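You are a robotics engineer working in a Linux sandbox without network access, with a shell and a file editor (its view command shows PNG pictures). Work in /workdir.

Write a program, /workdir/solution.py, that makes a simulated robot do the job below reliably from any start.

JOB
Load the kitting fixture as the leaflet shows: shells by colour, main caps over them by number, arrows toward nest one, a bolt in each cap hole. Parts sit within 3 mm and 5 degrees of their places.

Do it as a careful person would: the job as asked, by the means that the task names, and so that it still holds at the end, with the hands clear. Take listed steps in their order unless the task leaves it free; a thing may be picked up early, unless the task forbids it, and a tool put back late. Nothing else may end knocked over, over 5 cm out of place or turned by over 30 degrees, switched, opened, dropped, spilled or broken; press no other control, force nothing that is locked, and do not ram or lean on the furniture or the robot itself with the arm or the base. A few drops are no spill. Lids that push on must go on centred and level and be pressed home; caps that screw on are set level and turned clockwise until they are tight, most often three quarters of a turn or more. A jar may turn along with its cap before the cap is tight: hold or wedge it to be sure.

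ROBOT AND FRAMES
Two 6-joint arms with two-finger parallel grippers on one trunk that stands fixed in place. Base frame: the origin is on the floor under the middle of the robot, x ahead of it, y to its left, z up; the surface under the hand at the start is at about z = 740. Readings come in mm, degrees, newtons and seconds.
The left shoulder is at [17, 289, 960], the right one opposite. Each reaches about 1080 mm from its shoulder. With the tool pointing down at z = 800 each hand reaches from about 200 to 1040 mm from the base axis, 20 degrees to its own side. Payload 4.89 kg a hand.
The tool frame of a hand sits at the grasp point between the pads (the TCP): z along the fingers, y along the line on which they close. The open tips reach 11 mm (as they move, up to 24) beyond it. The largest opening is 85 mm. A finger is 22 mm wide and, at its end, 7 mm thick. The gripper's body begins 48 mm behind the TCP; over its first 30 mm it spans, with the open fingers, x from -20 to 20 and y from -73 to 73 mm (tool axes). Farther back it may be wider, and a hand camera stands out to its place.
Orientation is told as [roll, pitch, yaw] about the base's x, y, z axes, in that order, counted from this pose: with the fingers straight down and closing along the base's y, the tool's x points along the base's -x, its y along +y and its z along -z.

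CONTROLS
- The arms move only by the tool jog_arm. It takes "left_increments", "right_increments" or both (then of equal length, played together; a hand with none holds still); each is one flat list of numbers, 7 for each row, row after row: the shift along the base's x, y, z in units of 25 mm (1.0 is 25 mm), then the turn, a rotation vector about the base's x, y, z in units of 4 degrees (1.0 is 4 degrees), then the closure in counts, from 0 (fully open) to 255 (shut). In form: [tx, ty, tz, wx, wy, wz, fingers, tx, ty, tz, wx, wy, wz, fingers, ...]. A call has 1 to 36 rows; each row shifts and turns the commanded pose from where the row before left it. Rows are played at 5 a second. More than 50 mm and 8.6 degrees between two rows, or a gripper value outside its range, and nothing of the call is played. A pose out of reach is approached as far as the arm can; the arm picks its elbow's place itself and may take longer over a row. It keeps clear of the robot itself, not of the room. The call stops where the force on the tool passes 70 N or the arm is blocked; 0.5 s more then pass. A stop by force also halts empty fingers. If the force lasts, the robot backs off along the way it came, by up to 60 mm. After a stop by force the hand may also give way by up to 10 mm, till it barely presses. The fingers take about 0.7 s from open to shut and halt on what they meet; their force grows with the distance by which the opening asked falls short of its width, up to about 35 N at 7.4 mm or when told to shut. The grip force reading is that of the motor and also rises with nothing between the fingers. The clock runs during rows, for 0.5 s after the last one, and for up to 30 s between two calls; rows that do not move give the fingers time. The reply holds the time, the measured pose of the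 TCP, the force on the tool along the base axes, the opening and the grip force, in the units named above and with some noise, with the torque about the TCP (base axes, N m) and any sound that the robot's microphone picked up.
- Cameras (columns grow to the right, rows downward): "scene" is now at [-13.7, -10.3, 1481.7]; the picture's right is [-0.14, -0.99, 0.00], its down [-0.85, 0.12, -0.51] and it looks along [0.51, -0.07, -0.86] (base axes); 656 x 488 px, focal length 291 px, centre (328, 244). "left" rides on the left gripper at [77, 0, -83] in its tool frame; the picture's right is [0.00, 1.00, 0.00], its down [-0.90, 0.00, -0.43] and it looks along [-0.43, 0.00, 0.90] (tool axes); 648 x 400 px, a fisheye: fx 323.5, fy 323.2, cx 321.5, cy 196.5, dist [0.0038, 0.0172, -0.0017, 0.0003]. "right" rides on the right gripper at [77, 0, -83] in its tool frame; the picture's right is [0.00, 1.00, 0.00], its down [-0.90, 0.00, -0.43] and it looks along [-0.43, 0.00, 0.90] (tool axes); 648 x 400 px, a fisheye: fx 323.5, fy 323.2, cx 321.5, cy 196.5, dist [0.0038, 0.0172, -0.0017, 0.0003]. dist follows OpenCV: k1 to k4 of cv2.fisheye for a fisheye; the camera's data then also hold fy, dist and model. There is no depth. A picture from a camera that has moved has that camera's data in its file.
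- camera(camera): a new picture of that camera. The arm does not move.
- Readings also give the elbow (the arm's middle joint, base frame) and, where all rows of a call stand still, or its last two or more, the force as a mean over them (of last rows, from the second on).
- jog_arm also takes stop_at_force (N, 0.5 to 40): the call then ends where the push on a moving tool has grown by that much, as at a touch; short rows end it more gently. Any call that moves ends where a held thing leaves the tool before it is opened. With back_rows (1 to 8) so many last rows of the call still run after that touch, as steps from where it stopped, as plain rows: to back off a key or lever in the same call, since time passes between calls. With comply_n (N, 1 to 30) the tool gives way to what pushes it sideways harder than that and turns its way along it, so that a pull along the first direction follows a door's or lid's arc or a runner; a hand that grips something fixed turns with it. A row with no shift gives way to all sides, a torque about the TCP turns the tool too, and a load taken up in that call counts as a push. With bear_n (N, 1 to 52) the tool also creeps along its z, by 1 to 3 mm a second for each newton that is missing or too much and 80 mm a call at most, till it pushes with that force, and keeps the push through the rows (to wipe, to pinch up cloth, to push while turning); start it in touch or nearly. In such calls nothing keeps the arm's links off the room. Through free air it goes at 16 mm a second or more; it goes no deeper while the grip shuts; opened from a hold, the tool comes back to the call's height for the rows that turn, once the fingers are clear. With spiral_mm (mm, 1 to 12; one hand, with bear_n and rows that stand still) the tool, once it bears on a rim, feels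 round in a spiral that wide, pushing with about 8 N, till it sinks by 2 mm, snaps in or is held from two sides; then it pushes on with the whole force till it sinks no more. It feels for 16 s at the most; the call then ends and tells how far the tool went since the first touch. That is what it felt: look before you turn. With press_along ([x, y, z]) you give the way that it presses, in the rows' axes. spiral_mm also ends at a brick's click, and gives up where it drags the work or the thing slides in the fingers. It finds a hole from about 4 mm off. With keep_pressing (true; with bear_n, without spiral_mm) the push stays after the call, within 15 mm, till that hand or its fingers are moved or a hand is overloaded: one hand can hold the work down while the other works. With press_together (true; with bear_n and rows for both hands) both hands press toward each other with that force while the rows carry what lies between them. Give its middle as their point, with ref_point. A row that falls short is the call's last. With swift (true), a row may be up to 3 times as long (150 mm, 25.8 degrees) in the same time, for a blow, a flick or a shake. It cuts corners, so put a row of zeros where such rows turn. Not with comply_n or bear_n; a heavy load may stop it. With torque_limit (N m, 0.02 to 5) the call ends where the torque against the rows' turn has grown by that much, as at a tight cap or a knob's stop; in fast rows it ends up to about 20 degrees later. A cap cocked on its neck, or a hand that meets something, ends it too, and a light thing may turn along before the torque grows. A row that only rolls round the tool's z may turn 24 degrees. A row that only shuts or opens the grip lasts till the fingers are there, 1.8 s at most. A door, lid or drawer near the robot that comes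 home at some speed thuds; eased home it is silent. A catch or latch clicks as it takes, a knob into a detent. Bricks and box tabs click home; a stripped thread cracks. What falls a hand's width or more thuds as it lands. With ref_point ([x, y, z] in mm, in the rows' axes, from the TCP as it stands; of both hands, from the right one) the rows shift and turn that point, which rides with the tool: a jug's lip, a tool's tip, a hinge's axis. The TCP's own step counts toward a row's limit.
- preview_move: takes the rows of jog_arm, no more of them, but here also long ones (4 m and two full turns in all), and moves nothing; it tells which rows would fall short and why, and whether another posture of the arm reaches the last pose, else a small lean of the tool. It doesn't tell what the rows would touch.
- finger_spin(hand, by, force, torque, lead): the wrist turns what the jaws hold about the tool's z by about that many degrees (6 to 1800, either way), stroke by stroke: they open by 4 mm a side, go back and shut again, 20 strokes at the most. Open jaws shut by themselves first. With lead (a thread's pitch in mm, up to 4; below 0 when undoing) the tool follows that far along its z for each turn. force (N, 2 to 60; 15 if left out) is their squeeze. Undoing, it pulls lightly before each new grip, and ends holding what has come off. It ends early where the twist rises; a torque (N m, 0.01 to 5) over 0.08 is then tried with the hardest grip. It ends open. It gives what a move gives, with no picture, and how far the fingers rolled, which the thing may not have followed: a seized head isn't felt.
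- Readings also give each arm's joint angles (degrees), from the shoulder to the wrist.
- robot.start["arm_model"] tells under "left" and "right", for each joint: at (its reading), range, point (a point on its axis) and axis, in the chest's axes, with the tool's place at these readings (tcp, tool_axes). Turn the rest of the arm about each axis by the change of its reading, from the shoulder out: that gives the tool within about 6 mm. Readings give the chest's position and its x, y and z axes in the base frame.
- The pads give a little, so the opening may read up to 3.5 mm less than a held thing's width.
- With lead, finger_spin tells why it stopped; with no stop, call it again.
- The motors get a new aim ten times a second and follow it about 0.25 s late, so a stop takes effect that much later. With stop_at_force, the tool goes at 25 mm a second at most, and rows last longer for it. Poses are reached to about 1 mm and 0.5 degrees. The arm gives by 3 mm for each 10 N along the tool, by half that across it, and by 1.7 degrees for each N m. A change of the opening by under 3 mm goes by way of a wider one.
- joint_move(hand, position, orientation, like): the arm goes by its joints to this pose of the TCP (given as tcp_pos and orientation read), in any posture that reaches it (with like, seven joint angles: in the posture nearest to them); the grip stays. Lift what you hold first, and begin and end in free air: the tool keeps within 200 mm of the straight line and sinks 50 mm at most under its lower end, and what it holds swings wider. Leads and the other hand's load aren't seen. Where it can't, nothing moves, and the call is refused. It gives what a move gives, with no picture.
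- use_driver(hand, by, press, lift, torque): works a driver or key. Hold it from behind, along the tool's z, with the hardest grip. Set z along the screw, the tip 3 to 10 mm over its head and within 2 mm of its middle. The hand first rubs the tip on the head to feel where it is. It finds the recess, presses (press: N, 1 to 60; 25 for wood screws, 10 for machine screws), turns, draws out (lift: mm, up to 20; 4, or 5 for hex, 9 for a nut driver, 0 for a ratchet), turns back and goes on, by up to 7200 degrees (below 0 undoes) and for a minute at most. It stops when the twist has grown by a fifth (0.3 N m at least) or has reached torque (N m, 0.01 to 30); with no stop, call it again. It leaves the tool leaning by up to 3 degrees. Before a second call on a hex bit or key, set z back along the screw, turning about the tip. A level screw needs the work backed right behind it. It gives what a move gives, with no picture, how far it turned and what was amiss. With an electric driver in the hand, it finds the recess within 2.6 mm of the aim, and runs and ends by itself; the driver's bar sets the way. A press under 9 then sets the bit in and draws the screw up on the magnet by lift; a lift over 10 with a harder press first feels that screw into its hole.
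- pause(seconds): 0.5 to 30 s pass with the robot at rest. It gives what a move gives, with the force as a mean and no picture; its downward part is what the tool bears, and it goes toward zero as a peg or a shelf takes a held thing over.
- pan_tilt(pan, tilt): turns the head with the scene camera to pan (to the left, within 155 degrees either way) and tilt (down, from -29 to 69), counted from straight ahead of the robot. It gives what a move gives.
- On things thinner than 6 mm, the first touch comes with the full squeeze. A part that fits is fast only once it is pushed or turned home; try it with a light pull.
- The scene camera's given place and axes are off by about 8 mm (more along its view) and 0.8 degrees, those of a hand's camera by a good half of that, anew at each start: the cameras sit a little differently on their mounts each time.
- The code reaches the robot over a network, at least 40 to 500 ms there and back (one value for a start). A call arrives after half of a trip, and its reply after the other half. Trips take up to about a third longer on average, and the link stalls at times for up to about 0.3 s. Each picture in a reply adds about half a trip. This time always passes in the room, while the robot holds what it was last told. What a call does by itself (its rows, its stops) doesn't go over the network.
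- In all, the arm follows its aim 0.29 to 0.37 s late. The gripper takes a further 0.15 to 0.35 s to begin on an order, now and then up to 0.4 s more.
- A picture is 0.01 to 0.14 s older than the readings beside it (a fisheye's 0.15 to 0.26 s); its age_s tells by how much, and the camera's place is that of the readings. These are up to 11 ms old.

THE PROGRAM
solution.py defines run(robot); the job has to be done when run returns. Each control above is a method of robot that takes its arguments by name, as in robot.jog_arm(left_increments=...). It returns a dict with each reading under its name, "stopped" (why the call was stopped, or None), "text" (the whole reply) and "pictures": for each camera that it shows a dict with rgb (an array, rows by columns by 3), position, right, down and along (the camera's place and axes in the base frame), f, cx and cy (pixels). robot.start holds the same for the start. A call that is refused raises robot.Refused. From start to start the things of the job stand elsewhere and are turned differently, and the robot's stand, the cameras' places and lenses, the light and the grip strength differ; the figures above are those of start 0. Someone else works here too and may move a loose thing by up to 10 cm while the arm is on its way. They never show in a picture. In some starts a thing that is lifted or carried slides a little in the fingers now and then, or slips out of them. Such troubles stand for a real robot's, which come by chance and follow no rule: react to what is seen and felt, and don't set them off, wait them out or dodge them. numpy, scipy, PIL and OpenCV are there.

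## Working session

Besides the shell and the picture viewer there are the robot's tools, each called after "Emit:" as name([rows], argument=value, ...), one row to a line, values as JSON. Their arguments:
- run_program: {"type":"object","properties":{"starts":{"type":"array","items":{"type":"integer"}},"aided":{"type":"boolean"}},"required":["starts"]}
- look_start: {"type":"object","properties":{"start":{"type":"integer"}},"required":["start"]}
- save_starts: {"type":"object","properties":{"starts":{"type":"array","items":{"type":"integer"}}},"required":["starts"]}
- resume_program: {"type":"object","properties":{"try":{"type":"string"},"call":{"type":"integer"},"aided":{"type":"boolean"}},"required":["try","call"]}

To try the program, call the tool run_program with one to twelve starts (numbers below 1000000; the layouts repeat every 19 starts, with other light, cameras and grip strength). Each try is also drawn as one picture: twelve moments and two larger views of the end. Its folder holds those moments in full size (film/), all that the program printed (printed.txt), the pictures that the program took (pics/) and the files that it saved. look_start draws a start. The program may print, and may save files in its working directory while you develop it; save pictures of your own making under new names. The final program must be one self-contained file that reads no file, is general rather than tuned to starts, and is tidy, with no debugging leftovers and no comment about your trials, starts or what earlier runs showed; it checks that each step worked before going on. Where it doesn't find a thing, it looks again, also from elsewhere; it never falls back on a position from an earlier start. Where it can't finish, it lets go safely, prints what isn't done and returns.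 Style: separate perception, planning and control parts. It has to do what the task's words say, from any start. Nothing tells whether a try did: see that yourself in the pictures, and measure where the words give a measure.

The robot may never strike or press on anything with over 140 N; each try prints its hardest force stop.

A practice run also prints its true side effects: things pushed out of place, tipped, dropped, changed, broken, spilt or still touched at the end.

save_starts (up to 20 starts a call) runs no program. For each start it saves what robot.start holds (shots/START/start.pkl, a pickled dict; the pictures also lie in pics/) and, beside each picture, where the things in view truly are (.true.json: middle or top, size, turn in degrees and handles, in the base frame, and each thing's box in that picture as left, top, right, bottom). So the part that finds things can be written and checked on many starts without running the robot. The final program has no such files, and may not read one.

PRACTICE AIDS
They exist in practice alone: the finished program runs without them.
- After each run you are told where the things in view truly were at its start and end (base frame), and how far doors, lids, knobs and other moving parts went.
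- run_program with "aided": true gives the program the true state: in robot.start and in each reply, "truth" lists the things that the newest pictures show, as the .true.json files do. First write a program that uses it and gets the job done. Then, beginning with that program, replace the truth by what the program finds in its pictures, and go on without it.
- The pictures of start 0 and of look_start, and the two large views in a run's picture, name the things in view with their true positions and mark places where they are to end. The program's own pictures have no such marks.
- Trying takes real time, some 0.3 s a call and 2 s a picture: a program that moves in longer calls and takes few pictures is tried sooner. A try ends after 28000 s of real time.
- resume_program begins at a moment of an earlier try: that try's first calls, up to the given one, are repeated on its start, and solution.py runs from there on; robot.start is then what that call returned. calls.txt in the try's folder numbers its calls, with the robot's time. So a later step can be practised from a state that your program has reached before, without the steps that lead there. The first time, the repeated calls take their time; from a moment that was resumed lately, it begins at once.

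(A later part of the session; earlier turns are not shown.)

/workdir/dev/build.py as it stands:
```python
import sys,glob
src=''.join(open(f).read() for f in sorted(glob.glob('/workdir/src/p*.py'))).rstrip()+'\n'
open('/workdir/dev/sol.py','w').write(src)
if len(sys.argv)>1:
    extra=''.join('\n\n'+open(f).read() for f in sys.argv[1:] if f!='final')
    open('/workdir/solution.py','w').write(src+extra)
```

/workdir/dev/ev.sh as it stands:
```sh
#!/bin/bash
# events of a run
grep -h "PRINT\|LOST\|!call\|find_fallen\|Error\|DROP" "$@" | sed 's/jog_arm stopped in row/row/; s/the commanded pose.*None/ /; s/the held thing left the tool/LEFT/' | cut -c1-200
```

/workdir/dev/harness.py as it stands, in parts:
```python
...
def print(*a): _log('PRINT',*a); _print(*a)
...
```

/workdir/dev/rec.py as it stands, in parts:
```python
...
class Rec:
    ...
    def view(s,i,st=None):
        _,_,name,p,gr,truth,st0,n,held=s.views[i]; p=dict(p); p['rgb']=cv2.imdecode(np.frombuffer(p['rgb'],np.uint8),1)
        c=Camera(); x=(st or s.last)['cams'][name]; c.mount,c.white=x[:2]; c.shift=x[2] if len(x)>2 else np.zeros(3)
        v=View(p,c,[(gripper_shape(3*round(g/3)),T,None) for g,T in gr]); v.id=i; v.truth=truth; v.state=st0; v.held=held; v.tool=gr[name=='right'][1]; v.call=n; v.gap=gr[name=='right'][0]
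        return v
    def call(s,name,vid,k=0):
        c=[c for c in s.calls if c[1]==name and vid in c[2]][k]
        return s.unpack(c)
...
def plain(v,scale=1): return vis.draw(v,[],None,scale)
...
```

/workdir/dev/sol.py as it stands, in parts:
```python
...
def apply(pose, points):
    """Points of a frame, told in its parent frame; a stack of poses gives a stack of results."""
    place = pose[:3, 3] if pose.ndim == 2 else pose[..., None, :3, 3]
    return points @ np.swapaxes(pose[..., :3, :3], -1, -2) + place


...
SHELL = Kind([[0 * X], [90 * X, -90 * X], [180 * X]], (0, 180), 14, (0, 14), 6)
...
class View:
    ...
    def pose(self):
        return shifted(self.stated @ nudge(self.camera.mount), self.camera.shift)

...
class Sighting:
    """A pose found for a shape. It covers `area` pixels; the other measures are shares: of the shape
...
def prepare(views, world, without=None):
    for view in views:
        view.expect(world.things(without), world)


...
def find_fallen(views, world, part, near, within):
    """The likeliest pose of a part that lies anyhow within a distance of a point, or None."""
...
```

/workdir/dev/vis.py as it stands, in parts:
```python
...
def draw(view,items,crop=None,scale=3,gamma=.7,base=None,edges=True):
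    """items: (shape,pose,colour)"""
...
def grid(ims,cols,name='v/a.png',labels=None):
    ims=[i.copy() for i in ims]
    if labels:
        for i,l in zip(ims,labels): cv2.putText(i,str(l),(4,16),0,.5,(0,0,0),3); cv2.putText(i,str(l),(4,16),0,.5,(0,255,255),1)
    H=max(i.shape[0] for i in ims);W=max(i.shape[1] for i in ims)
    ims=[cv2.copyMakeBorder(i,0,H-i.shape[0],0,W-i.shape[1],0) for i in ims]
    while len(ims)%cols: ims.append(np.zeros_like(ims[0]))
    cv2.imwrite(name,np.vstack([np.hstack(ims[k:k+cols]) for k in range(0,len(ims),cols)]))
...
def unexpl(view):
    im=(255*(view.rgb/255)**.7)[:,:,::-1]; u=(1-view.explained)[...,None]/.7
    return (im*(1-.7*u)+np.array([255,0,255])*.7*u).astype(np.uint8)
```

```bash
cd /workdir; for n in 13 22; do echo == $n; bash dev/ev.sh runs/015_start$n/log.txt | grep -v "in note_drop\|slipped out" | cut -c1-140 | awk '{k=$0; sub(/^ *[0-9.]+ +/,"",k); gsub(/[-0-9.\[\], ]+/," ",k); c[k]++; if (c[k]<=5) print}' | head -60; done
```

```text
== 13
 254.7    !call 91 row 9 (right hand): LEFT;   [] [400.8, 67.7, 808.0] F [-0.6, 0.4, -0.2] gap 0.1
 285.2    find_fallen blue shell [28, 29, 30] [351.8  51.  741.3   0.5   0.3 -22.9] s0.95 a0.61 e0.86 n7273  TRUE d=[-0.2 -1.2  1.5] yaw=67.
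 316.2    find_fallen blue shell [31, 32, 33] [352.2  51.2 741.   -1.1  -0.2 157. ] s0.95 a0.61 e0.86 n20053  TRUE d=[-0.  -0.8  1.3] yaw=67
 346.4    !call 124 row 1 (right hand): LEFT;   [] [393.5, 71.0, 806.8] F [-0.6, -0.2, -0.1] gap 0.0
 373.1    find_fallen blue shell [36, 37, 38] [394.9  69.6 740.8  -0.   -0.3 -14.6] s0.95 a0.61 e0.82 n7170  TRUE d=[-0.2 -1.4  1. ] yaw=75.
 403.3    find_fallen blue shell [39, 40, 41] [394.9  69.6 741.2  -0.2  -0.7 -14.5] s0.95 a0.62 e0.80 n19931  TRUE d=[-0.3 -1.3  1.4] yaw=75
 528.9 DROP green shell [-0.4 -0.6 84.7]
 556.7    find_fallen green shell [55, 56, 57] [534.9 -51.  775.    0.3  -1.1  -0.5] s0.96 a0.63 e0.87 n8394  TRUE d=[-0.4 -1.1  1.2] yaw=-9
 588.0    find_fallen green shell [58, 59, 60] [534.7 -50.9 775.1  -1.   -0.3 179.3] s0.97 a0.64 e0.79 n19856  TRUE d=[-0.4 -0.9  1.4] yaw=-
 625.2 DROP red shell [ -0.3 -93.5  84.2]
 653.4    find_fallen red shell [64, 65, 66] [ 529.2 -154.1  782.9  -31.6   12.   -31.2] s0.96 a0.59 e0.91 n7009  TRUE d=[-0.5 -0.2  0.9] ya
 685.0    find_fallen red shell [67, 68, 69] [ 529.3 -153.7  783.2  -31.    11.9  -30.8] s0.97 a0.61 e0.88 n16626  TRUE d=[-0.4  0.   1.3] y
 736.5    LOST red shell in put_down [ 534.5 -143.8  787.2]
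 761.9    find_fallen red shell [75, 76, 77] [ 534.5 -142.1  778.     0.3   28.9 -173.5] s0.96 a0.61 e0.92 n7912  TRUE d=[-0.4 -1.4  0.5] ya
 793.1    find_fallen red shell [78, 79, 80] [ 534.4 -141.8  778.2   -0.4   28.8 -173.9] s0.97 a0.62 e0.88 n18810  TRUE d=[-0.4 -1.   0.8] y
 877.5    !call 339 row 8 (right hand): LEFT;   [] [400.7, -168.0, 809.8] F [0.7, -0.2, 0.0] gap 0.0
 908.2    find_fallen yellow shell [88, 89, 90] [ 376.9 -163.8  740.8   -0.1   -1.4 -145.6] s0.96 a0.63 e0.92 n7337   2.1s
 940.3    find_fallen yellow shell [91, 92, 93] [ 377.  -163.5  741.2    0.1   -0.7 -145.5] s0.96 a0.63 e0.85 n20249   1.7s
1062.5    !call 416 row 11 (left hand): LEFT;   [] [384.3, 189.6, 864.4] F [1.2, 0.5, 1.0] gap 0.2
1094.7    find_fallen cap 4 [106, 107, 108] None   1.9s
1142.4    find_fallen cap 4 [109, 110, 111, 112] None   2.4s
1195.3    find_fallen cap 4 [113, 114, 115, 116, 117, 118] [382.5 191.9 789.1 -15.1 144.1 -72.3] s0.93 a0.39 e0.37 n14651  TRUE d=[-1.  -1.1
1227.4    find_fallen cap 4 [119, 120, 121] None   1.7s
1322.6    find_fallen cap 4 [122, 123, 124, 125, 126, 127, 128, 129, 130, 131, 132, 133] [382.6 191.  786.6 -12.2 143.7 -68.3] s0.93 a0.41 e
1356.9    find_fallen cap 4 [134, 135, 136] None   1.3s
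1356.9 PRINT cap 4: it was not found
1387.2    find_fallen cap 4 [137, 138, 139] None   1.6s
1473.3    find_fallen cap 4 [144, 145, 146, 147, 148, 149] [377.  189.7 784.   -4.9 130.2 -68. ] s0.89 a0.34 e0.41 n11733  TRUE d=[-2.  -2.9
1596.7    find_fallen cap 4 [153, 154, 155, 156, 157, 158, 159, 160, 161, 162, 163, 164] [386.1 195.  780.9  -3.8 136.9 -81.9] s0.92 a0.40 e
1636.0 PRINT cap 4: it was not found
1862.9    find_fallen cap 4 [181, 182, 183, 184, 185, 186, 187, 188, 189, 190, 191, 192] [379.  187.8 788.8 -12.8 140.2 -62.9] s0.91 a0.39 e
1897.7 PRINT cap 4: it was not found
1983.9 DROP cap 2 [ -0.3  92.9 100.4]
2012.5    find_fallen cap 2 [204, 205, 206] [385.  191.6 786.4  -1.7 140.6 -71.8] s0.93 a0.43 e0.33 n13153  TRUE d=[ 1.2 -2.2 10.9] yaw=21.0
2096.5    find_fallen cap 2 [210, 211, 212, 213] [546.4  85.8 753.8  -0.2   0.7 179.9] s0.88 a0.30 e0.72 n82222  TRUE d=[-0.7 -1.   0.2] yaw
2135.3    find_fallen cap 2 [214, 215, 216] [546.2  86.2 753.7   0.1  -0.1  -0.1] s0.86 a0.33 e0.76 n53405  TRUE d=[-0.9 -0.8  0.1] yaw=-90.
2191.3    LOST cap 1 in confirm [390.8 206.3 769.4]
2191.3 PRINT cap 1: it is not where it was
2217.8    find_fallen cap 1 [223, 224, 225] [386.3 204.  756.9  -7.2  16.5  35.4] s0.88 a0.54 e0.63 n22301  TRUE d=[-0.  -1.  -0.1] yaw=-54.
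2249.7    find_fallen cap 1 [226, 227, 228] [ 386.1  204.4  757.4  -21.8   -9.3 -142.8] s0.86 a0.51 e0.60 n53732  TRUE d=[-0.1 -0.6  0.3] ya
2362.8    LOST bolt in confirm [577.5  42.4 820.5]
2362.8    LOST bolt in put_down [577.5  42.4 820.5]
2387.5    find_fallen bolt [240, 241, 242] [531.2  -2.8 759.6  46.6  75.2  41.9] s0.96 a0.63 e0.82 n2215  TRUE d=[-0.7 -1.3  0.9] yaw=-98.0 
2421.1    find_fallen bolt [243, 244, 245] [531.3  -2.6 759.5  31.6  81.   25. ] s0.99 a0.68 e0.82 n6409  TRUE d=[-0.5 -1.2  0.7] yaw=-98.0 
2508.3    !call 953 row 13 (left hand): LEFT;   [] [585.6, 59.8, 921.2] F [0.7, -0.2, 0.1] gap 0.1
2541.8    find_fallen bolt [255, 256, 257] [633.7 143.9 744.6  -0.6  86.1 -10.1] s0.91 a0.58 e0.85 n2243  TRUE d=[-0.2 -0.9 -0.1] yaw=82.0 t
2581.7    find_fallen bolt [258, 259, 260] [633.5 144.2 745.4   1.8  85.8  -7.7] s0.91 a0.59 e0.82 n7179  TRUE d=[-0.4 -0.6  0.9] yaw=82.0 t
2611.8    !call 988 row 17 (left hand): LEFT;   [] [668.8, 222.5, 836.0] F [-0.6, -0.3, -0.2] gap 0.0
2644.3    find_fallen bolt [264, 265, 266] [624.4 129.6 745.3 -65.9  55.9 -12.4] s0.80 a0.46 e0.83 n2523  TRUE d=[-1.1 -1.4  0.4] yaw=131.0 
2676.0    find_fallen bolt [267, 268, 269] [624.6 130.2 745.9 -31.   82.3  34.1] s0.85 a0.53 e0.73 n7152  TRUE d=[-0.9 -0.8  0.9] yaw=131.0 
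2867.2 DROP bolt [  21.3 -245.3  129.7]
2895.1    find_fallen bolt [290, 291, 292] [ 521.  -343.1  741.9  -30.8   84.   152.6] s0.83 a0.38 e0.71 n2909  TRUE d=[ 0.3 -2.6  0.6] yaw=
2928.1    find_fallen bolt [293, 294, 295] [ 520.7 -341.9  744.2  -53.3   56.5  113.8] s0.92 a0.44 e0.68 n7910  TRUE d=[-0.4 -0.4  0.9] yaw=
3063.4 PRINT bolt: it does not go into its place
3132.2    find_fallen bolt [318, 319, 320] [ 278.4 -101.8  744.7  -30.2   90.8   79. ] s0.78 a0.42 e0.86 n2743  TRUE d=[-0.7 -0.6  0. ] yaw=
3164.6    find_fallen bolt [321, 322, 323] [ 278.2 -101.6  745.   -66.3   56.4   30.3] s0.78 a0.44 e0.77 n8109  TRUE d=[-0.8 -0.5  0.4] yaw=
3283.4 PRINT bolt: it does not go into its place
3283.4    !call 1296 row 26 (right hand): LEFT; the commanded pose thud [] [335.1, -147.7, 928.7] F [0.0, 0.2, 0.0] gap 0.0
3347.2    find_fallen bolt [343, 344, 345] [ 377.2 -210.5  745.   -51.8   80.3   79.3] s0.77 a0.41 e0.87 n2724  TRUE d=[-0.3 -0.5  0.5] yaw=
3503.3 PRINT bolt: it does not go into its place
== 22
 223.1 DROP red shell [-130.1   18.6   59. ]
 277.9    find_fallen red shell [33, 34, 35] [449.8 117.2 740.7   0.6   0.1 172.9] s0.95 a0.64 e0.84 n6987  TRUE d=[-0.2  0.2  0.9] yaw=-97.
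 306.2    find_fallen red shell [36, 37, 38] [450.1 117.5 740.6  -1.9  -0.1 172.8] s0.97 a0.65 e0.78 n19517  TRUE d=[-0.2  0.5  0.8] yaw=-97
 361.8    LOST green shell in look [384.6 310.4 753.3]
 361.8 PRINT green shell: it is no longer between the fingers
 388.3    find_fallen green shell [46, 47, 48] [388.4 233.7 740.3  -0.6  -0.2 124.8] s0.95 a0.62 e0.84 n7024  TRUE d=[ 0.3 -0.3  0.6] yaw=35
 416.1    find_fallen green shell [49, 50, 51] [388.4 234.1 740.2   0.4  -0.1 -55.3] s0.96 a0.62 e0.82 n19857  TRUE d=[0.4 0.  0.5] yaw=35.0
 481.3 DROP red shell [-137.5 -161.9   42.2]
 507.1    find_fallen red shell [59, 60, 61] [435.8 -76.5 740.4  -0.1  -0.2 125.5] s0.95 a0.63 e0.91 n7264  TRUE d=[-0.2 -0.5  0.6] yaw=35.0
 534.0    find_fallen red shell [62, 63, 64] [435.9 -76.2 740.3   0.3  -0.2 -54.8] s0.95 a0.63 e0.85 n20271  TRUE d=[-0.2 -0.3  0.6] yaw=35.
 600.7 DROP yellow shell [-145.1 -131.    49.1]
 625.5    find_fallen yellow shell [72, 73, 74] [443.6 -38.2 740.4  -0.4  -0.4  21.4] s0.96 a0.65 e0.88 n7032   2.1s
 653.8    find_fallen yellow shell [75, 76, 77] [443.9 -37.9 740.6  -0.3  -0.7  21.2] s0.97 a0.65 e0.77 n19717   1.8s
 807.1 DROP cap 3 [140.4  87.   84.8]
 831.1    find_fallen cap 3 [95, 96, 97] [745.3 240.5 752.1  89.2  -7.7  -7.2] s0.93 a0.60 e0.64 n17692  TRUE d=[ 0.5 -0.5  0.4] yaw=77.0 ti
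 858.3    find_fallen cap 3 [98, 99, 100] [ 744.9  240.7  752.   -10.2 -122.   122.7] s0.92 a0.59 e0.62 n49877  TRUE d=[ 0.  -0.3  0.2] yaw=
1369.3    LOST cap 3 in put_down [401. 361. 752.]
1390.7    find_fallen cap 3 [151, 152, 153] [ 401.6  392.9  751.9   -1.1 -126.1  127.2] s0.92 a0.59 e0.69 n17869  TRUE d=[ 0.  -0.5  0.1] ya
1417.3    find_fallen cap 3 [154, 155, 156] [ 401.7  393.1  752.3   -1.3 -126.4  126.8] s0.91 a0.58 e0.66 n49976  TRUE d=[ 0.1 -0.3  0.4] ya
1828.2 DROP cap 2 [143.2 136.4  88. ]
1853.2    find_fallen cap 2 [194, 195, 196] [745.2 243.5 759.1 -89.6 -17.9  29.1] s0.93 a0.59 e0.68 n18074  TRUE d=[ 0.6 -0.   0.1] yaw=30.0
1880.7    find_fallen cap 2 [197, 198, 199] [745.1 243.5 759.1 -89.5 -17.7  29.2] s0.93 a0.59 e0.64 n49515  TRUE d=[0.5 0.1 0.2] yaw=30.0 ti
2962.9 DROP bolt [ 119.6 -107.8  113.1]
2987.1    find_fallen bolt [303, 304, 305] [705.3 -41.  744.  -50.4  87.6  95.7] s0.87 a0.54 e0.89 n2705  TRUE d=[ 0.1  0.4 -0.6] yaw=-2.0 t
3017.6    find_fallen bolt [306, 307, 308] [704.9 -41.1 745.6 -66.8  66.9  73.3] s0.88 a0.56 e0.81 n8076  TRUE d=[-0.3  0.3  0.7] yaw=-2.0 t
3038.3 PRINT bolt: it has moved
3192.9 DROP bolt [ -60.7 -105.1  142.4]
3192.9    !call 1702 jog_arm  thud, thud [] [524.5, -5.3, 930.9] F [0.4, -0.4, 0.1] gap 0.2
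3216.6    find_fallen bolt [329, 330, 331] None   3.3s
3257.7    find_fallen bolt [332, 333, 334, 335] None   3.9s
3306.3    find_fallen bolt [336, 337, 338, 339, 340, 341] None   6.2s
3392.8    find_fallen bolt [342, 343, 344, 345, 346, 347, 348, 349, 350, 351, 352, 353] None   9.3s
3392.8 PRINT bolt: it was not found
3429.9    find_fallen bolt [354, 355, 356] None   3.8s
3521.3    find_fallen bolt [361, 362, 363, 364, 365, 366] [ 327.2 -307.9  814.5 -130.2   80.7   44.6] s0.76 a0.13 e0.42 n685   5.3s
3628.6 PRINT bolt: it was not found
3831.5 PRINT bolt: it was not found
3958.0 PRINT Not in place: cap 2, cap 3, bolt, bolt, bolt, bolt
```

```bash
cd /workdir; cat dev/vis.py; cat > dev/mv.py <<'EOF'
# multi-run overlay: mv.py RUN/t:ID RUN/p:ID ...   (p = plain picture)
from rec import *
R={}; ims=[]; L=[]
for a0 in sys.argv[1:]:
    run,a=a0.split('/'); r=R.setdefault(run,None) or Rec(run if '_' in run else '015_start'+run); R[run]=r
    a=a.split(':'); vid=int(a[1])
    if a[0]=='p': ims.append(plain(r.view(vid))); L.append(a0); continue
    name={'t':'track','f':'find_fallen','h':'find_in_hand','u':'find_upright'}[a[0]]; k=int(a[2]) if len(a)>2 else 0
    vs,w,p,args,T=r.call(name,vid,k); prepare(vs,w,p); v=[v for v in vs if v.id==vid][0]
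    ims.append(vis.draw(v,[] if T is None else [(p.shape,T,(0,0,255))],None,1)); L.append(a0)
vis.grid(ims,3 if len(ims)>4 else 2,labels=L)
EOF
python dev/build.py; python dev/mv.py 9/t:109 10/t:274 16/t:105 16/t:279 11/t:85 9/p:208 9/p:167 9/p:168 9/p:169
```

```text
import numpy as np, cv2, sol as S
def draw(view,items,crop=None,scale=3,gamma=.7,base=None,edges=True):
    """items: (shape,pose,colour)"""
    im=(255*(view.rgb/255)**gamma).astype(np.uint8)[:,:,::-1] if base is None else base
    if crop is not None:
        uv=view.project(S.apply(items[0][1],items[0][0].middle)); W,H=crop
        M=np.float32([[scale,0,W/2-uv[0]*scale],[0,scale,H/2-uv[1]*scale]])
    else:
        W,H=int(view.width*scale),int(view.height*scale); M=np.float32([[scale,0,(scale-1)/2],[0,scale,(scale-1)/2]])
    out=cv2.warpAffine(np.ascontiguousarray(im),M,(W,H),flags=cv2.INTER_CUBIC)
    for sh,T,col in items:
        e=S.edges_of(view,sh,T,2)
        if not len(e.points): continue
        uv=view.project(S.apply(T,e.points))@M[:,:2].T+M[:,2]
        for p in uv: cv2.circle(out,(int(p[0]*16),int(p[1]*16)),10,col,-1,cv2.LINE_AA,4)
    return out
def grid(ims,cols,name='v/a.png',labels=None):
    ims=[i.copy() for i in ims]
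    if labels:
        for i,l in zip(ims,labels): cv2.putText(i,str(l),(4,16),0,.5,(0,0,0),3); cv2.putText(i,str(l),(4,16),0,.5,(0,255,255),1)
    H=max(i.shape[0] for i in ims);W=max(i.shape[1] for i in ims)
    ims=[cv2.copyMakeBorder(i,0,H-i.shape[0],0,W-i.shape[1],0) for i in ims]
    while len(ims)%cols: ims.append(np.zeros_like(ims[0]))
    cv2.imwrite(name,np.vstack([np.hstack(ims[k:k+cols]) for k in range(0,len(ims),cols)]))
PAL=np.array([(0,0,255),(0,200,0),(255,0,0),(0,255,255),(0,0,0),(255,255,255),(120,190,230),(0,0,0),(90,90,90),(200,100,200),(110,150,110)],float)
def classes(view):
    s=view.suits[:11].copy(); s[S.TINTED]=0; s[S.METAL]*=.6; s[S.GREY]*=.9; s[S.WHITE]*=.9
    return PAL[s.argmax(0)].astype(np.uint8)
def unexpl(view):
    im=(255*(view.rgb/255)**.7)[:,:,::-1]; u=(1-view.explained)[...,None]/.7
    return (im*(1-.7*u)+np.array([255,0,255])*.7*u).astype(np.uint8)
```

View /workdir/v/a.png

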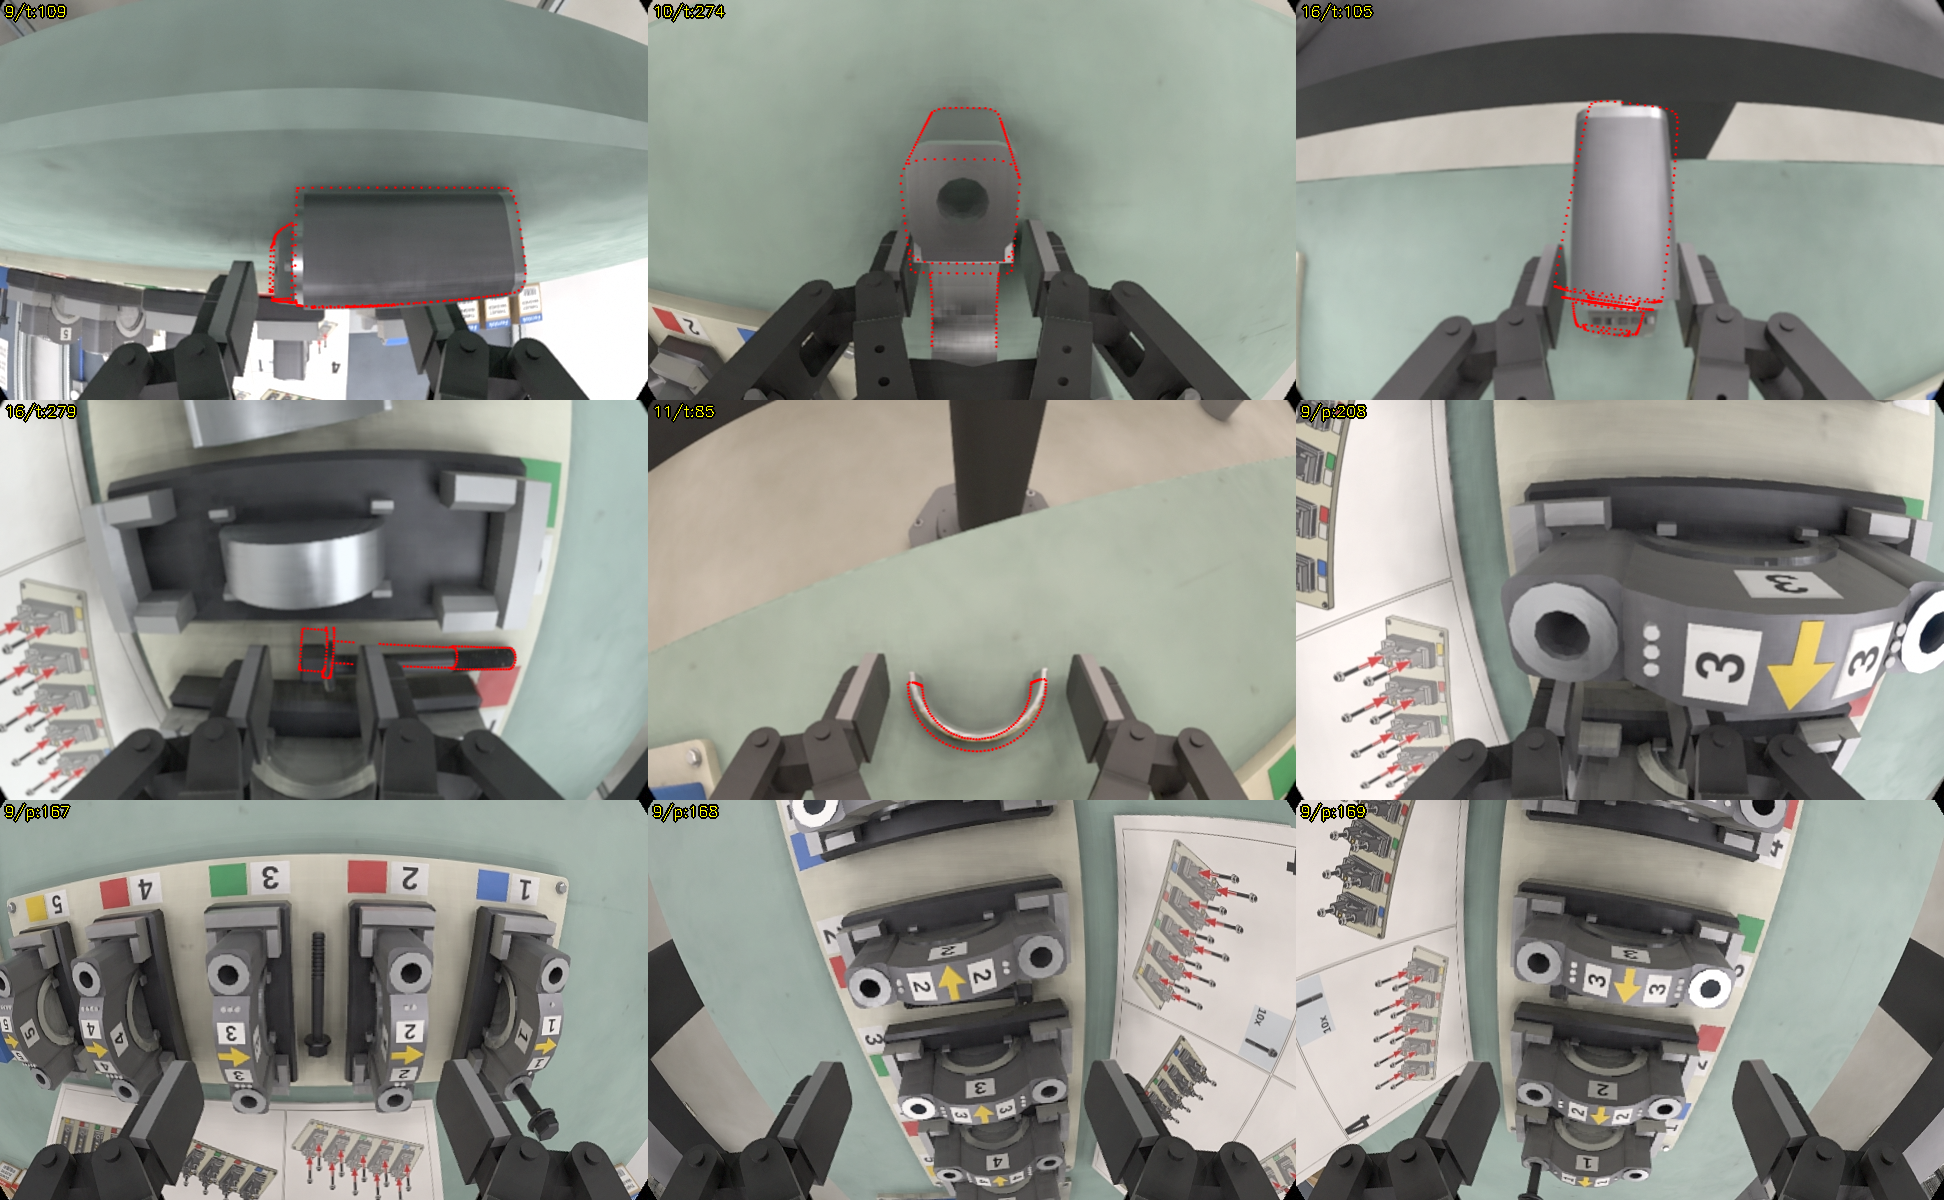

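```bash
cd /workdir; cat > dev/k1.py <<'EOF'
from rec import *
import sol
r=Rec(sys.argv[1]); vid=int(sys.argv[2])
vs,w,p,args,T=r.call('find_fallen',vid)
orig=sol.Sighting.__init__
def init(s,v,sh,pose):
    orig(s,v,sh,pose); print('  cand',apply(pose,sh.middle),pose[:3,2],'area %d shown %.2f suits %.2f adds %.2f traced %.2f merit %d'%(s.area,s.shown,s.suits,s.adds,s.traced,s.merit),s.is_good)
sol.Sighting.__init__=init
print(args,[ (t['name'],t['centre']) for t in vs[0].truth if str(p).split()[-1 if p.kind is SHELL else 0] in t['name']])
s=find_fallen(vs,w,p,*args)
if len(sys.argv)>3:
    T=r.call('find_fallen',int(sys.argv[3]))[4]
    print('earlier pose'); Sighting(vs,p.shape,T)
    for v in vs: Sighting([v],p.shape,T)
vis.grid([vis.unexpl(v) for v in vs],3)
EOF
python dev/k1.py 015_start9 167 164
```

```text
(array([632.97,  -4.44, 762.89]), 60) [('flange bolt', [678.0, 136.0, 820.0]), ('flange bolt', [633.0, -5.0, 762.0]), ('flange bolt', [575.0, -367.0, 794.0]), ('flange bolt', [630.0, -367.0, 794.0]), ('flange bolt', [685.0, -367.0, 794.0]), ('flange bolt', [465.0, -423.0, 794.0]), ('flange bolt', [520.0, -423.0, 794.0]), ('flange bolt', [575.0, -423.0, 794.0])]
  cand [611.7   -4.32 803.62] [0.1  0.   0.99] area 9272 shown 0.96 suits 0.93 adds 0.33 traced 0.23 merit 2251 False
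  cand [644.05   7.83 817.41] [-0.82 -0.35  0.45] area 9342 shown 0.97 suits 0.90 adds 0.31 traced 0.18 merit 1926 False
  cand [642.19 -13.24 818.02] [-0.79  0.35  0.51] area 9268 shown 0.96 suits 0.91 adds 0.31 traced 0.20 merit 1928 False
earlier pose
  cand [632.97  -4.44 762.89] [ 1.   -0.02  0.09] area 3181 shown 0.56 suits 0.99 adds 0.63 traced 0.76 merit 2569 True
  cand [632.97  -4.44 762.89] [ 1.   -0.02  0.09] area 1969 shown 1.00 suits 0.99 adds 0.69 traced 0.80 merit 1742 True
  cand [632.97  -4.44 762.89] [ 1.   -0.02  0.09] area 897 shown 0.48 suits 1.00 adds 0.53 traced 0.71 merit 615 True
  cand [632.97  -4.44 762.89] [ 1.   -0.02  0.09] area 314 shown 0.17 suits 0.96 adds 0.52 traced 0.69 merit 209 True
```

```bash
cd /workdir; python dev/mv.py 10/p:52 10/p:53 10/f:93 13/p:109 13/p:110 13/f:115 10/f:185 10/f:186 11/f:195
```

```text
(no output)
```

View /workdir/v/a.png

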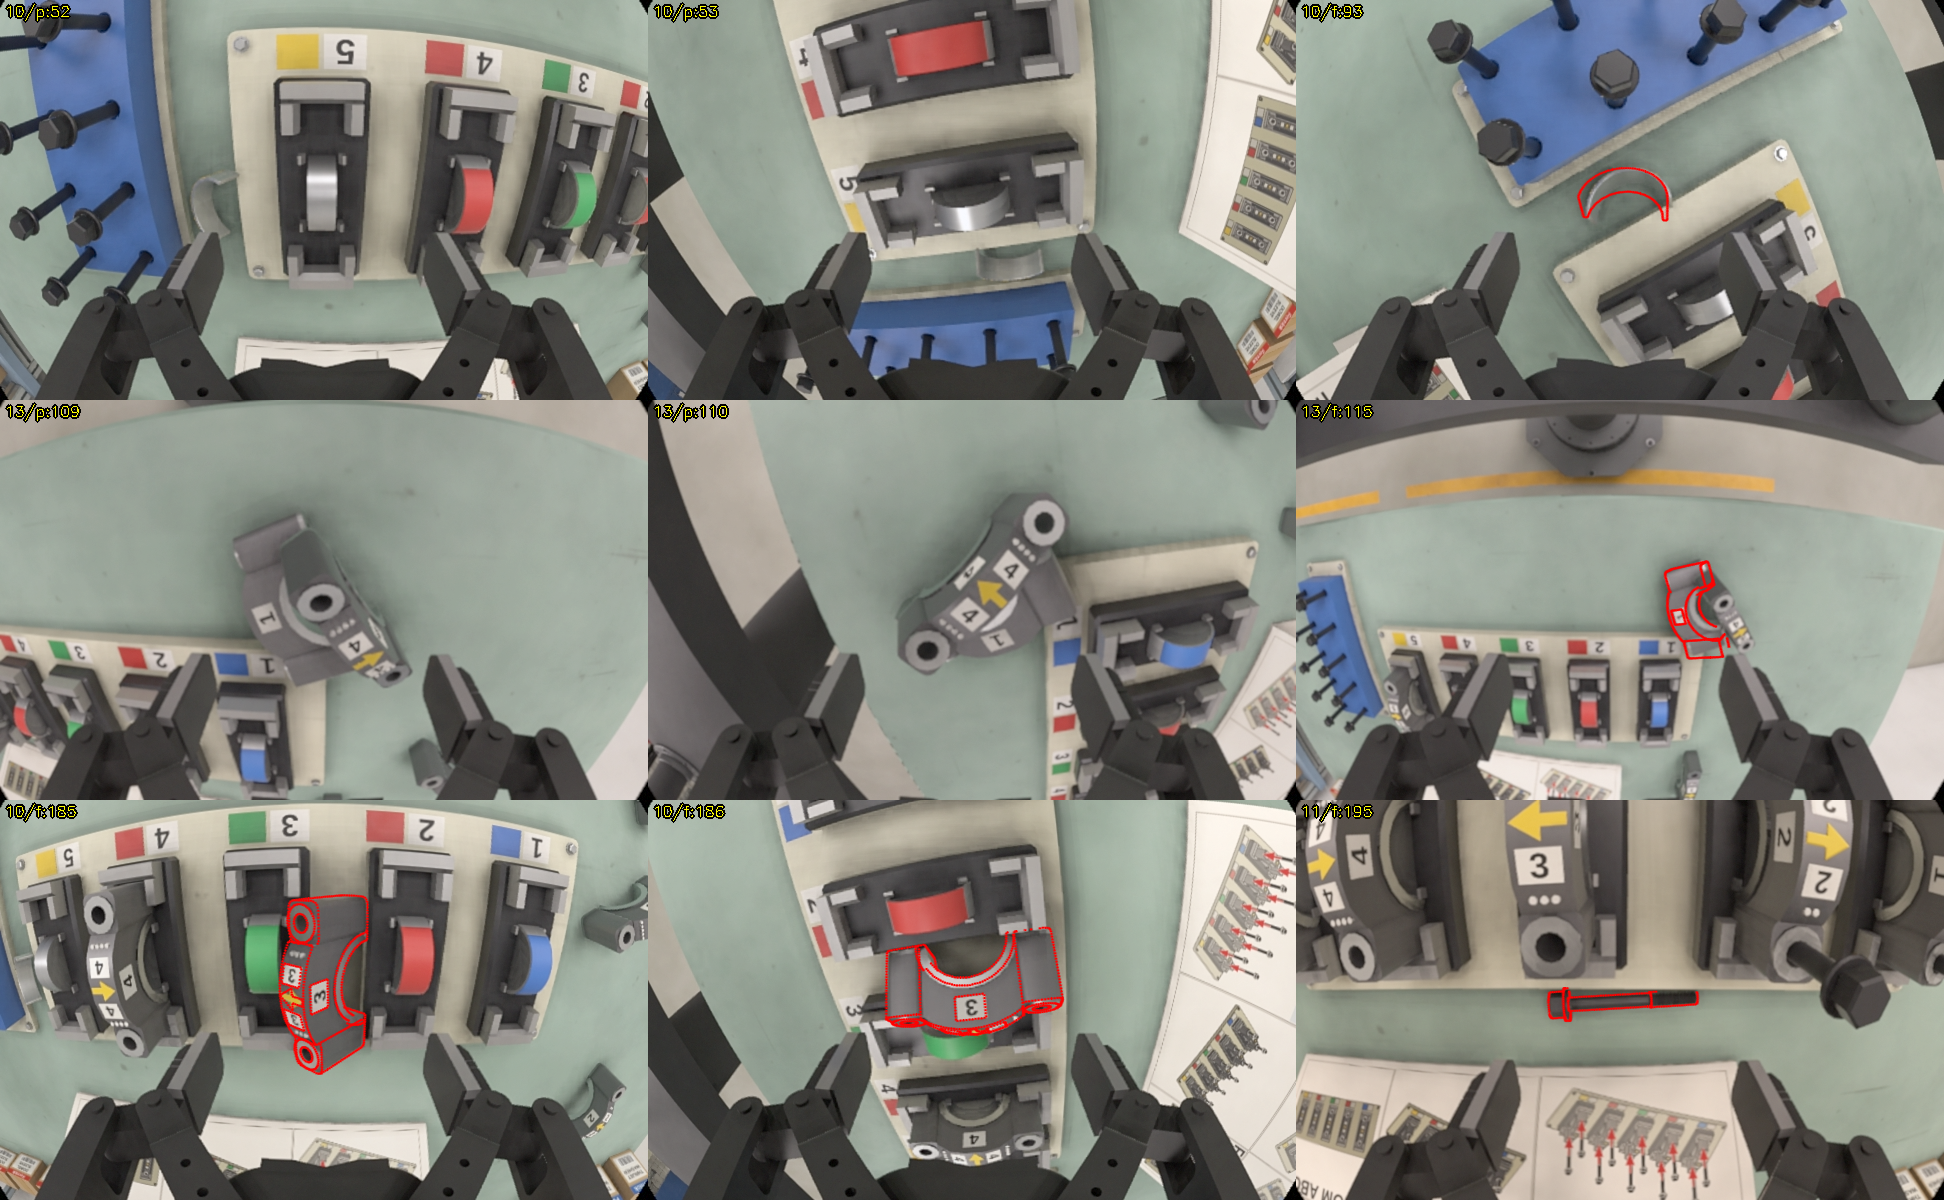

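```bash
cd /workdir; s(){ awk -v a=$2 -v b=$3 '$1>=a && $1<=b' runs/015_start$1/log.txt | cut -c1-215; echo; }; s 9 2531 2592; s 11 1700 1743; s 13 2320 2363
```

```text
2531.5    find_fallen bolt [290, 291, 292] [ 526.1  -82.9  745.3   98.    35.1 -103.6] s0.89 a0.58 e0.83 n8621  TRUE d=[0.  0.7 0.9] yaw=134.0 tilt=86 2.4s
2531.5 transfer bolt call 1085 ('right', '[ 452.2 -150.9  767.4   40.6   42.6]', 18, 38) 2.5s
2542.3    track bolt [293] [ 525.8  -83.5  745.1   97.6   36.8 -105. ] s0.90 a0.58 e0.87 n3638 d [-0.3 -0.6  0.1 -1.2 -0.7  0.1] TRUE d=[-0.3  0.1  0.9] yaw=134.0 tilt=86 0.1s
2544.9    settle [-0.5  0.  -0.8]
2547.3    feel [ 0.9  0.3 -0.3] F [-0.1, 0.3, -0.1]
2547.3    track bolt [294] [ 525.6  -84.4  745.4   98.2   37.6 -105.8] s0.92 a0.59 e0.75 n4293 d [-0.4 -0.7  0.   0.  -0.5 -0.4] TRUE d=[-0.7 -0.6  1. ] yaw=134.0 tilt=86 0.1s
2550.3    close 18 18.5 misreading [0. 0. 0. 0. 0. 0.] 29.1 call 1092
2550.3    release [ 43.6   0.1  34.    0.    0.  120. ] tool [685.4 -61.6 874.   45.4 -60. ] fall 0.0 n 54 0.2s
2557.0    find_in_hand bolt [295] [582.6 -72.3 826.8 -38.7 -31.5 140.1] s0.95 a0.09 e0.57 n4155 slide [ 0.9  0.5 -0.1  0.3  3.9  0.2] TRUE d=[-2.7  2.8  4.6] yaw=77.0 tilt=36 0.4s
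2557.0    release [ 43.6   0.1  34.    0.    0.  120. ] tool [685.3 -62.3 873.4  41.5 -59.7] fall 0.0 n 23 0.2s
2562.7    find_in_hand bolt [296] [684.  -58.3 842.1  -8.1   4.1 119.9] s1.00 a0.18 e0.69 n4451 slide [ 2.4 -0.3  1.2 -0.1 -7.5 -0.3] TRUE d=[ 3.7 -0.3  3.2] yaw=47.0 tilt=6 0.5s
2562.7    track cap 3 [296] [635.3 -48.5 774.    0.1  -0.    0.2] s0.88 a0.19 e0.86 n5629 d [ 0.2  0.5  0.   0.   0.  -0. ] TRUE d=[-0.7  1.4  0.4] yaw=-90.0 tilt=0 0.1s
2570.3    settle [ 0.8 -0.4 -0.5]
2571.7    feel [ 0.3 -0.4 52.1] F [0.5, 0.4, 1.4]
2571.7    release [ 43.6   0.1  34.    0.    0.  120. ] tool [686.7 -64.3 872.3  49.  -60. ] fall 0.0 n 2 0.3s
2574.0    find_in_hand bolt [297] [679.4 -50.7 838.5  -1.6   0.9 120. ] s0.99 a0.28 e0.64 n4522 slide [ 0.4  0.   0.3  0.2 -1.5 -0. ] TRUE d=[ 4.8 -1.7  3. ] yaw=48.0 tilt=7 0.4s
2574.0    release [ 43.6   0.1  34.    0.    0.  120. ] tool [687.  -64.7 872.2  50.5 -60.1] fall 0.0 n 2 0.2s
2577.2    find_in_hand bolt [298] [679.5 -50.7 837.6  -1.7   0.4 120.2] s0.99 a0.28 e0.64 n4488 slide [ 0.1 -0.1  1.  -0.3 -1.2 -0.6] TRUE d=[ 5.6 -1.9  2.1] yaw=48.0 tilt=9 0.4s
2577.2    track cap 3 [298] [635.3 -48.7 774.    0.1  -0.    0.2] s0.93 a0.13 e0.86 n5528 d [ 0.2  0.4  0.   0.  -0.   0. ] TRUE d=[-0.7  1.2  0.4] yaw=-90.0 tilt=0 0.1s
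2583.2    settle [ 0.  -0.1 -0.3]
2586.8    feel [ 0.2  0.5 -0.8] F [0.4, 3.1, 2.3]
2591.3    track bolt [299] [676.9 -50.1 774.4  -7.3   2.3  -0.2] s0.55 a-0.30 e0.22 n1806 d [ 0.7  4.9  0.  -7.3  2.3 -0.2]  0.1s
2591.3    LOST bolt in confirm [678.3 -48.7 820.5]
2591.3    LOST bolt in put_down [678.3 -48.7 820.5]

1705.6    track bolt [187] [ 574.8 -367.2  748.    -0.4    0.8   -0.6] s0.89 a0.46 e0.65 n2367 d [-0.7  0.8 -0.  -0.4  0.8 -0.6] TRUE d=[0.4 0.1 0.5] yaw=-56.0 tilt=0 0.1s
1708.1    settle [-0.1 -0.5 -0.3]
1710.6    feel [0.1 0.2 0.7] F [-0.6, -0.3, 0.7]
1710.6    track bolt [188] [ 575.2 -366.8  748.    -0.3    0.2   -2.3] s0.91 a0.50 e0.66 n4966 d [-0.1  0.2  0.   0.1 -0.6 -2.3] TRUE d=[0.4 0.4 0.5] yaw=-56.0 tilt=0 0.1s
1714.1    close 18 21.0 misreading [0. 0. 0. 0. 0. 0.] 43.4 call 786
1714.1    release [42.3 -0.2 34.   0.   0.  30. ] tool [678.3 -49.6 869.4   0.5   0. ] fall 0.0 n 76 0.3s
1720.9    find_in_hand bolt [189] [559.3  -6.  769.8  -7.5 -23.3  25.9] s0.94 a0.52 e0.53 n4215 slide [ 10.8   0.3   6.3   0.3 -24.4   0.1] TRUE d=[ 9.2  5.6 14.2] yaw=-39.0 tilt=8 0.5s
1720.9    release [42.3 -0.2 34.   0.   0.  -0. ] tool [688.9 -56.3 870.6  24.9 -29.8] fall 0.0 n 25 0.2s
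1726.4    find_in_hand bolt [190] [682.5 -53.1 828.4  -1.1  -2.2   0.4] s0.97 a0.49 e0.59 n3318 slide [-8.3  0.2 10.8  0.1 -2.3 -0. ]  0.5s
1726.4    track cap 3 [190] [635.1 -50.2 774.1  -0.3  -0.1   0.2] s0.75 a0.13 e0.69 n10661 d [ 0.3 -0.2 -0.  -0.1 -0.   0.1] TRUE d=[ 1.1 -0.   0.5] yaw=90.0 tilt=0 0.1s
1734.4    settle [-0.4 -0.4 -0.5]
1737.9    feel [-0.5 -0.3 -0.8] F [-1.1, 1.3, -0.3]
1742.3    track bolt [191] [677.  -49.2 774.   -2.4  -0.1  -0.2] s0.44 a-0.56 e0.39 n1341 d [-0.9  2.4 -0.  -2.4 -0.1 -0.3]  0.2s
1742.3    LOST bolt in confirm [678.  -49.7 820.5]
1742.3    LOST bolt in put_down [678.  -49.7 820.5]

2320.2    settle [-0.3  0.2  0.4]
2323.1    feel [ 0.1  0.4 -0.7] F [0.0, -0.4, 0.5]
2323.1    track bolt [235] [ 364.3 -368.   748.    -0.3    0.5   -0. ] s0.93 a0.52 e0.65 n4760 d [ 0.7  0.4  0.   0.1 -0.3 -0. ] TRUE d=[-0.2 -0.7  0.5] yaw=-90.0 tilt=0 0.1s
2327.1    close 18 20.4 misreading [0. 0. 0. 0. 0. 0.] 27.4 call 879
2327.1    release [42.6 93.  34.   0.   0.  30. ] tool [577.   42.1 868.    0.2  -0. ] fall 0.0 n 72 0.3s
2334.5    find_in_hand bolt [236] [439.4  -4.7 778.8  -3.6 -12.2  26.1] s0.86 a0.34 e0.35 n5826 slide [ 11.8   0.8  -9.9   0.2 -12.7  -0. ] TRUE d=[13.3  7.8  7.2] yaw=-60.0 tilt=28 0.4s
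2334.5    release [42.6 93.  34.   0.   0.  30. ] tool [586.3  41.4 855.7  12.9  -0. ] fall 0.0 n 24 0.2s
2341.3    find_in_hand bolt [237] [602.   41.5 848.6  -4.7 -16.8  30.1] s0.79 a0.21 e0.42 n5101 slide [  1.9   0.1  -4.3   0.3 -17.2  -0. ]  0.4s
2341.3    release [42.6 93.  34.   0.   0.  30. ] tool [585.8  41.4 851.1  30.1   0. ] fall 0.0 n 7 0.2s
2346.3    find_in_hand bolt [238] [575.9  42.  835.4   0.8   3.   30. ] s0.85 a0.27 e0.41 n4295 slide [-9.6 -0.1 10.3 -0.1  2.9 -0. ]  0.5s
2346.3    track cap 2 [238] [534.3  42.5 774.1   0.1   0.2   0. ] s0.89 a0.29 e0.76 n10319 d [ 0.3  0.1  0.  -0.  -0.   0.1] TRUE d=[-0.6 -0.6  0.5] yaw=-90.0 tilt=0 0.1s
2353.8    settle [ 0.2  0.3 -0.3]
2357.8    feel [-0.5 -0.2  0.2] F [0.2, -0.7, 0.1]
2362.8    track bolt [239] [575.8  39.8 774.1  -3.8  -0.6   0.3] s0.51 a-0.49 e0.41 n1602 d [-2.   0.7 -0.  -3.8 -0.6  0.3]  0.1s
2362.8    LOST bolt in confirm [577.5  42.4 820.5]
2362.8    LOST bolt in put_down [577.5  42.4 820.5]
```

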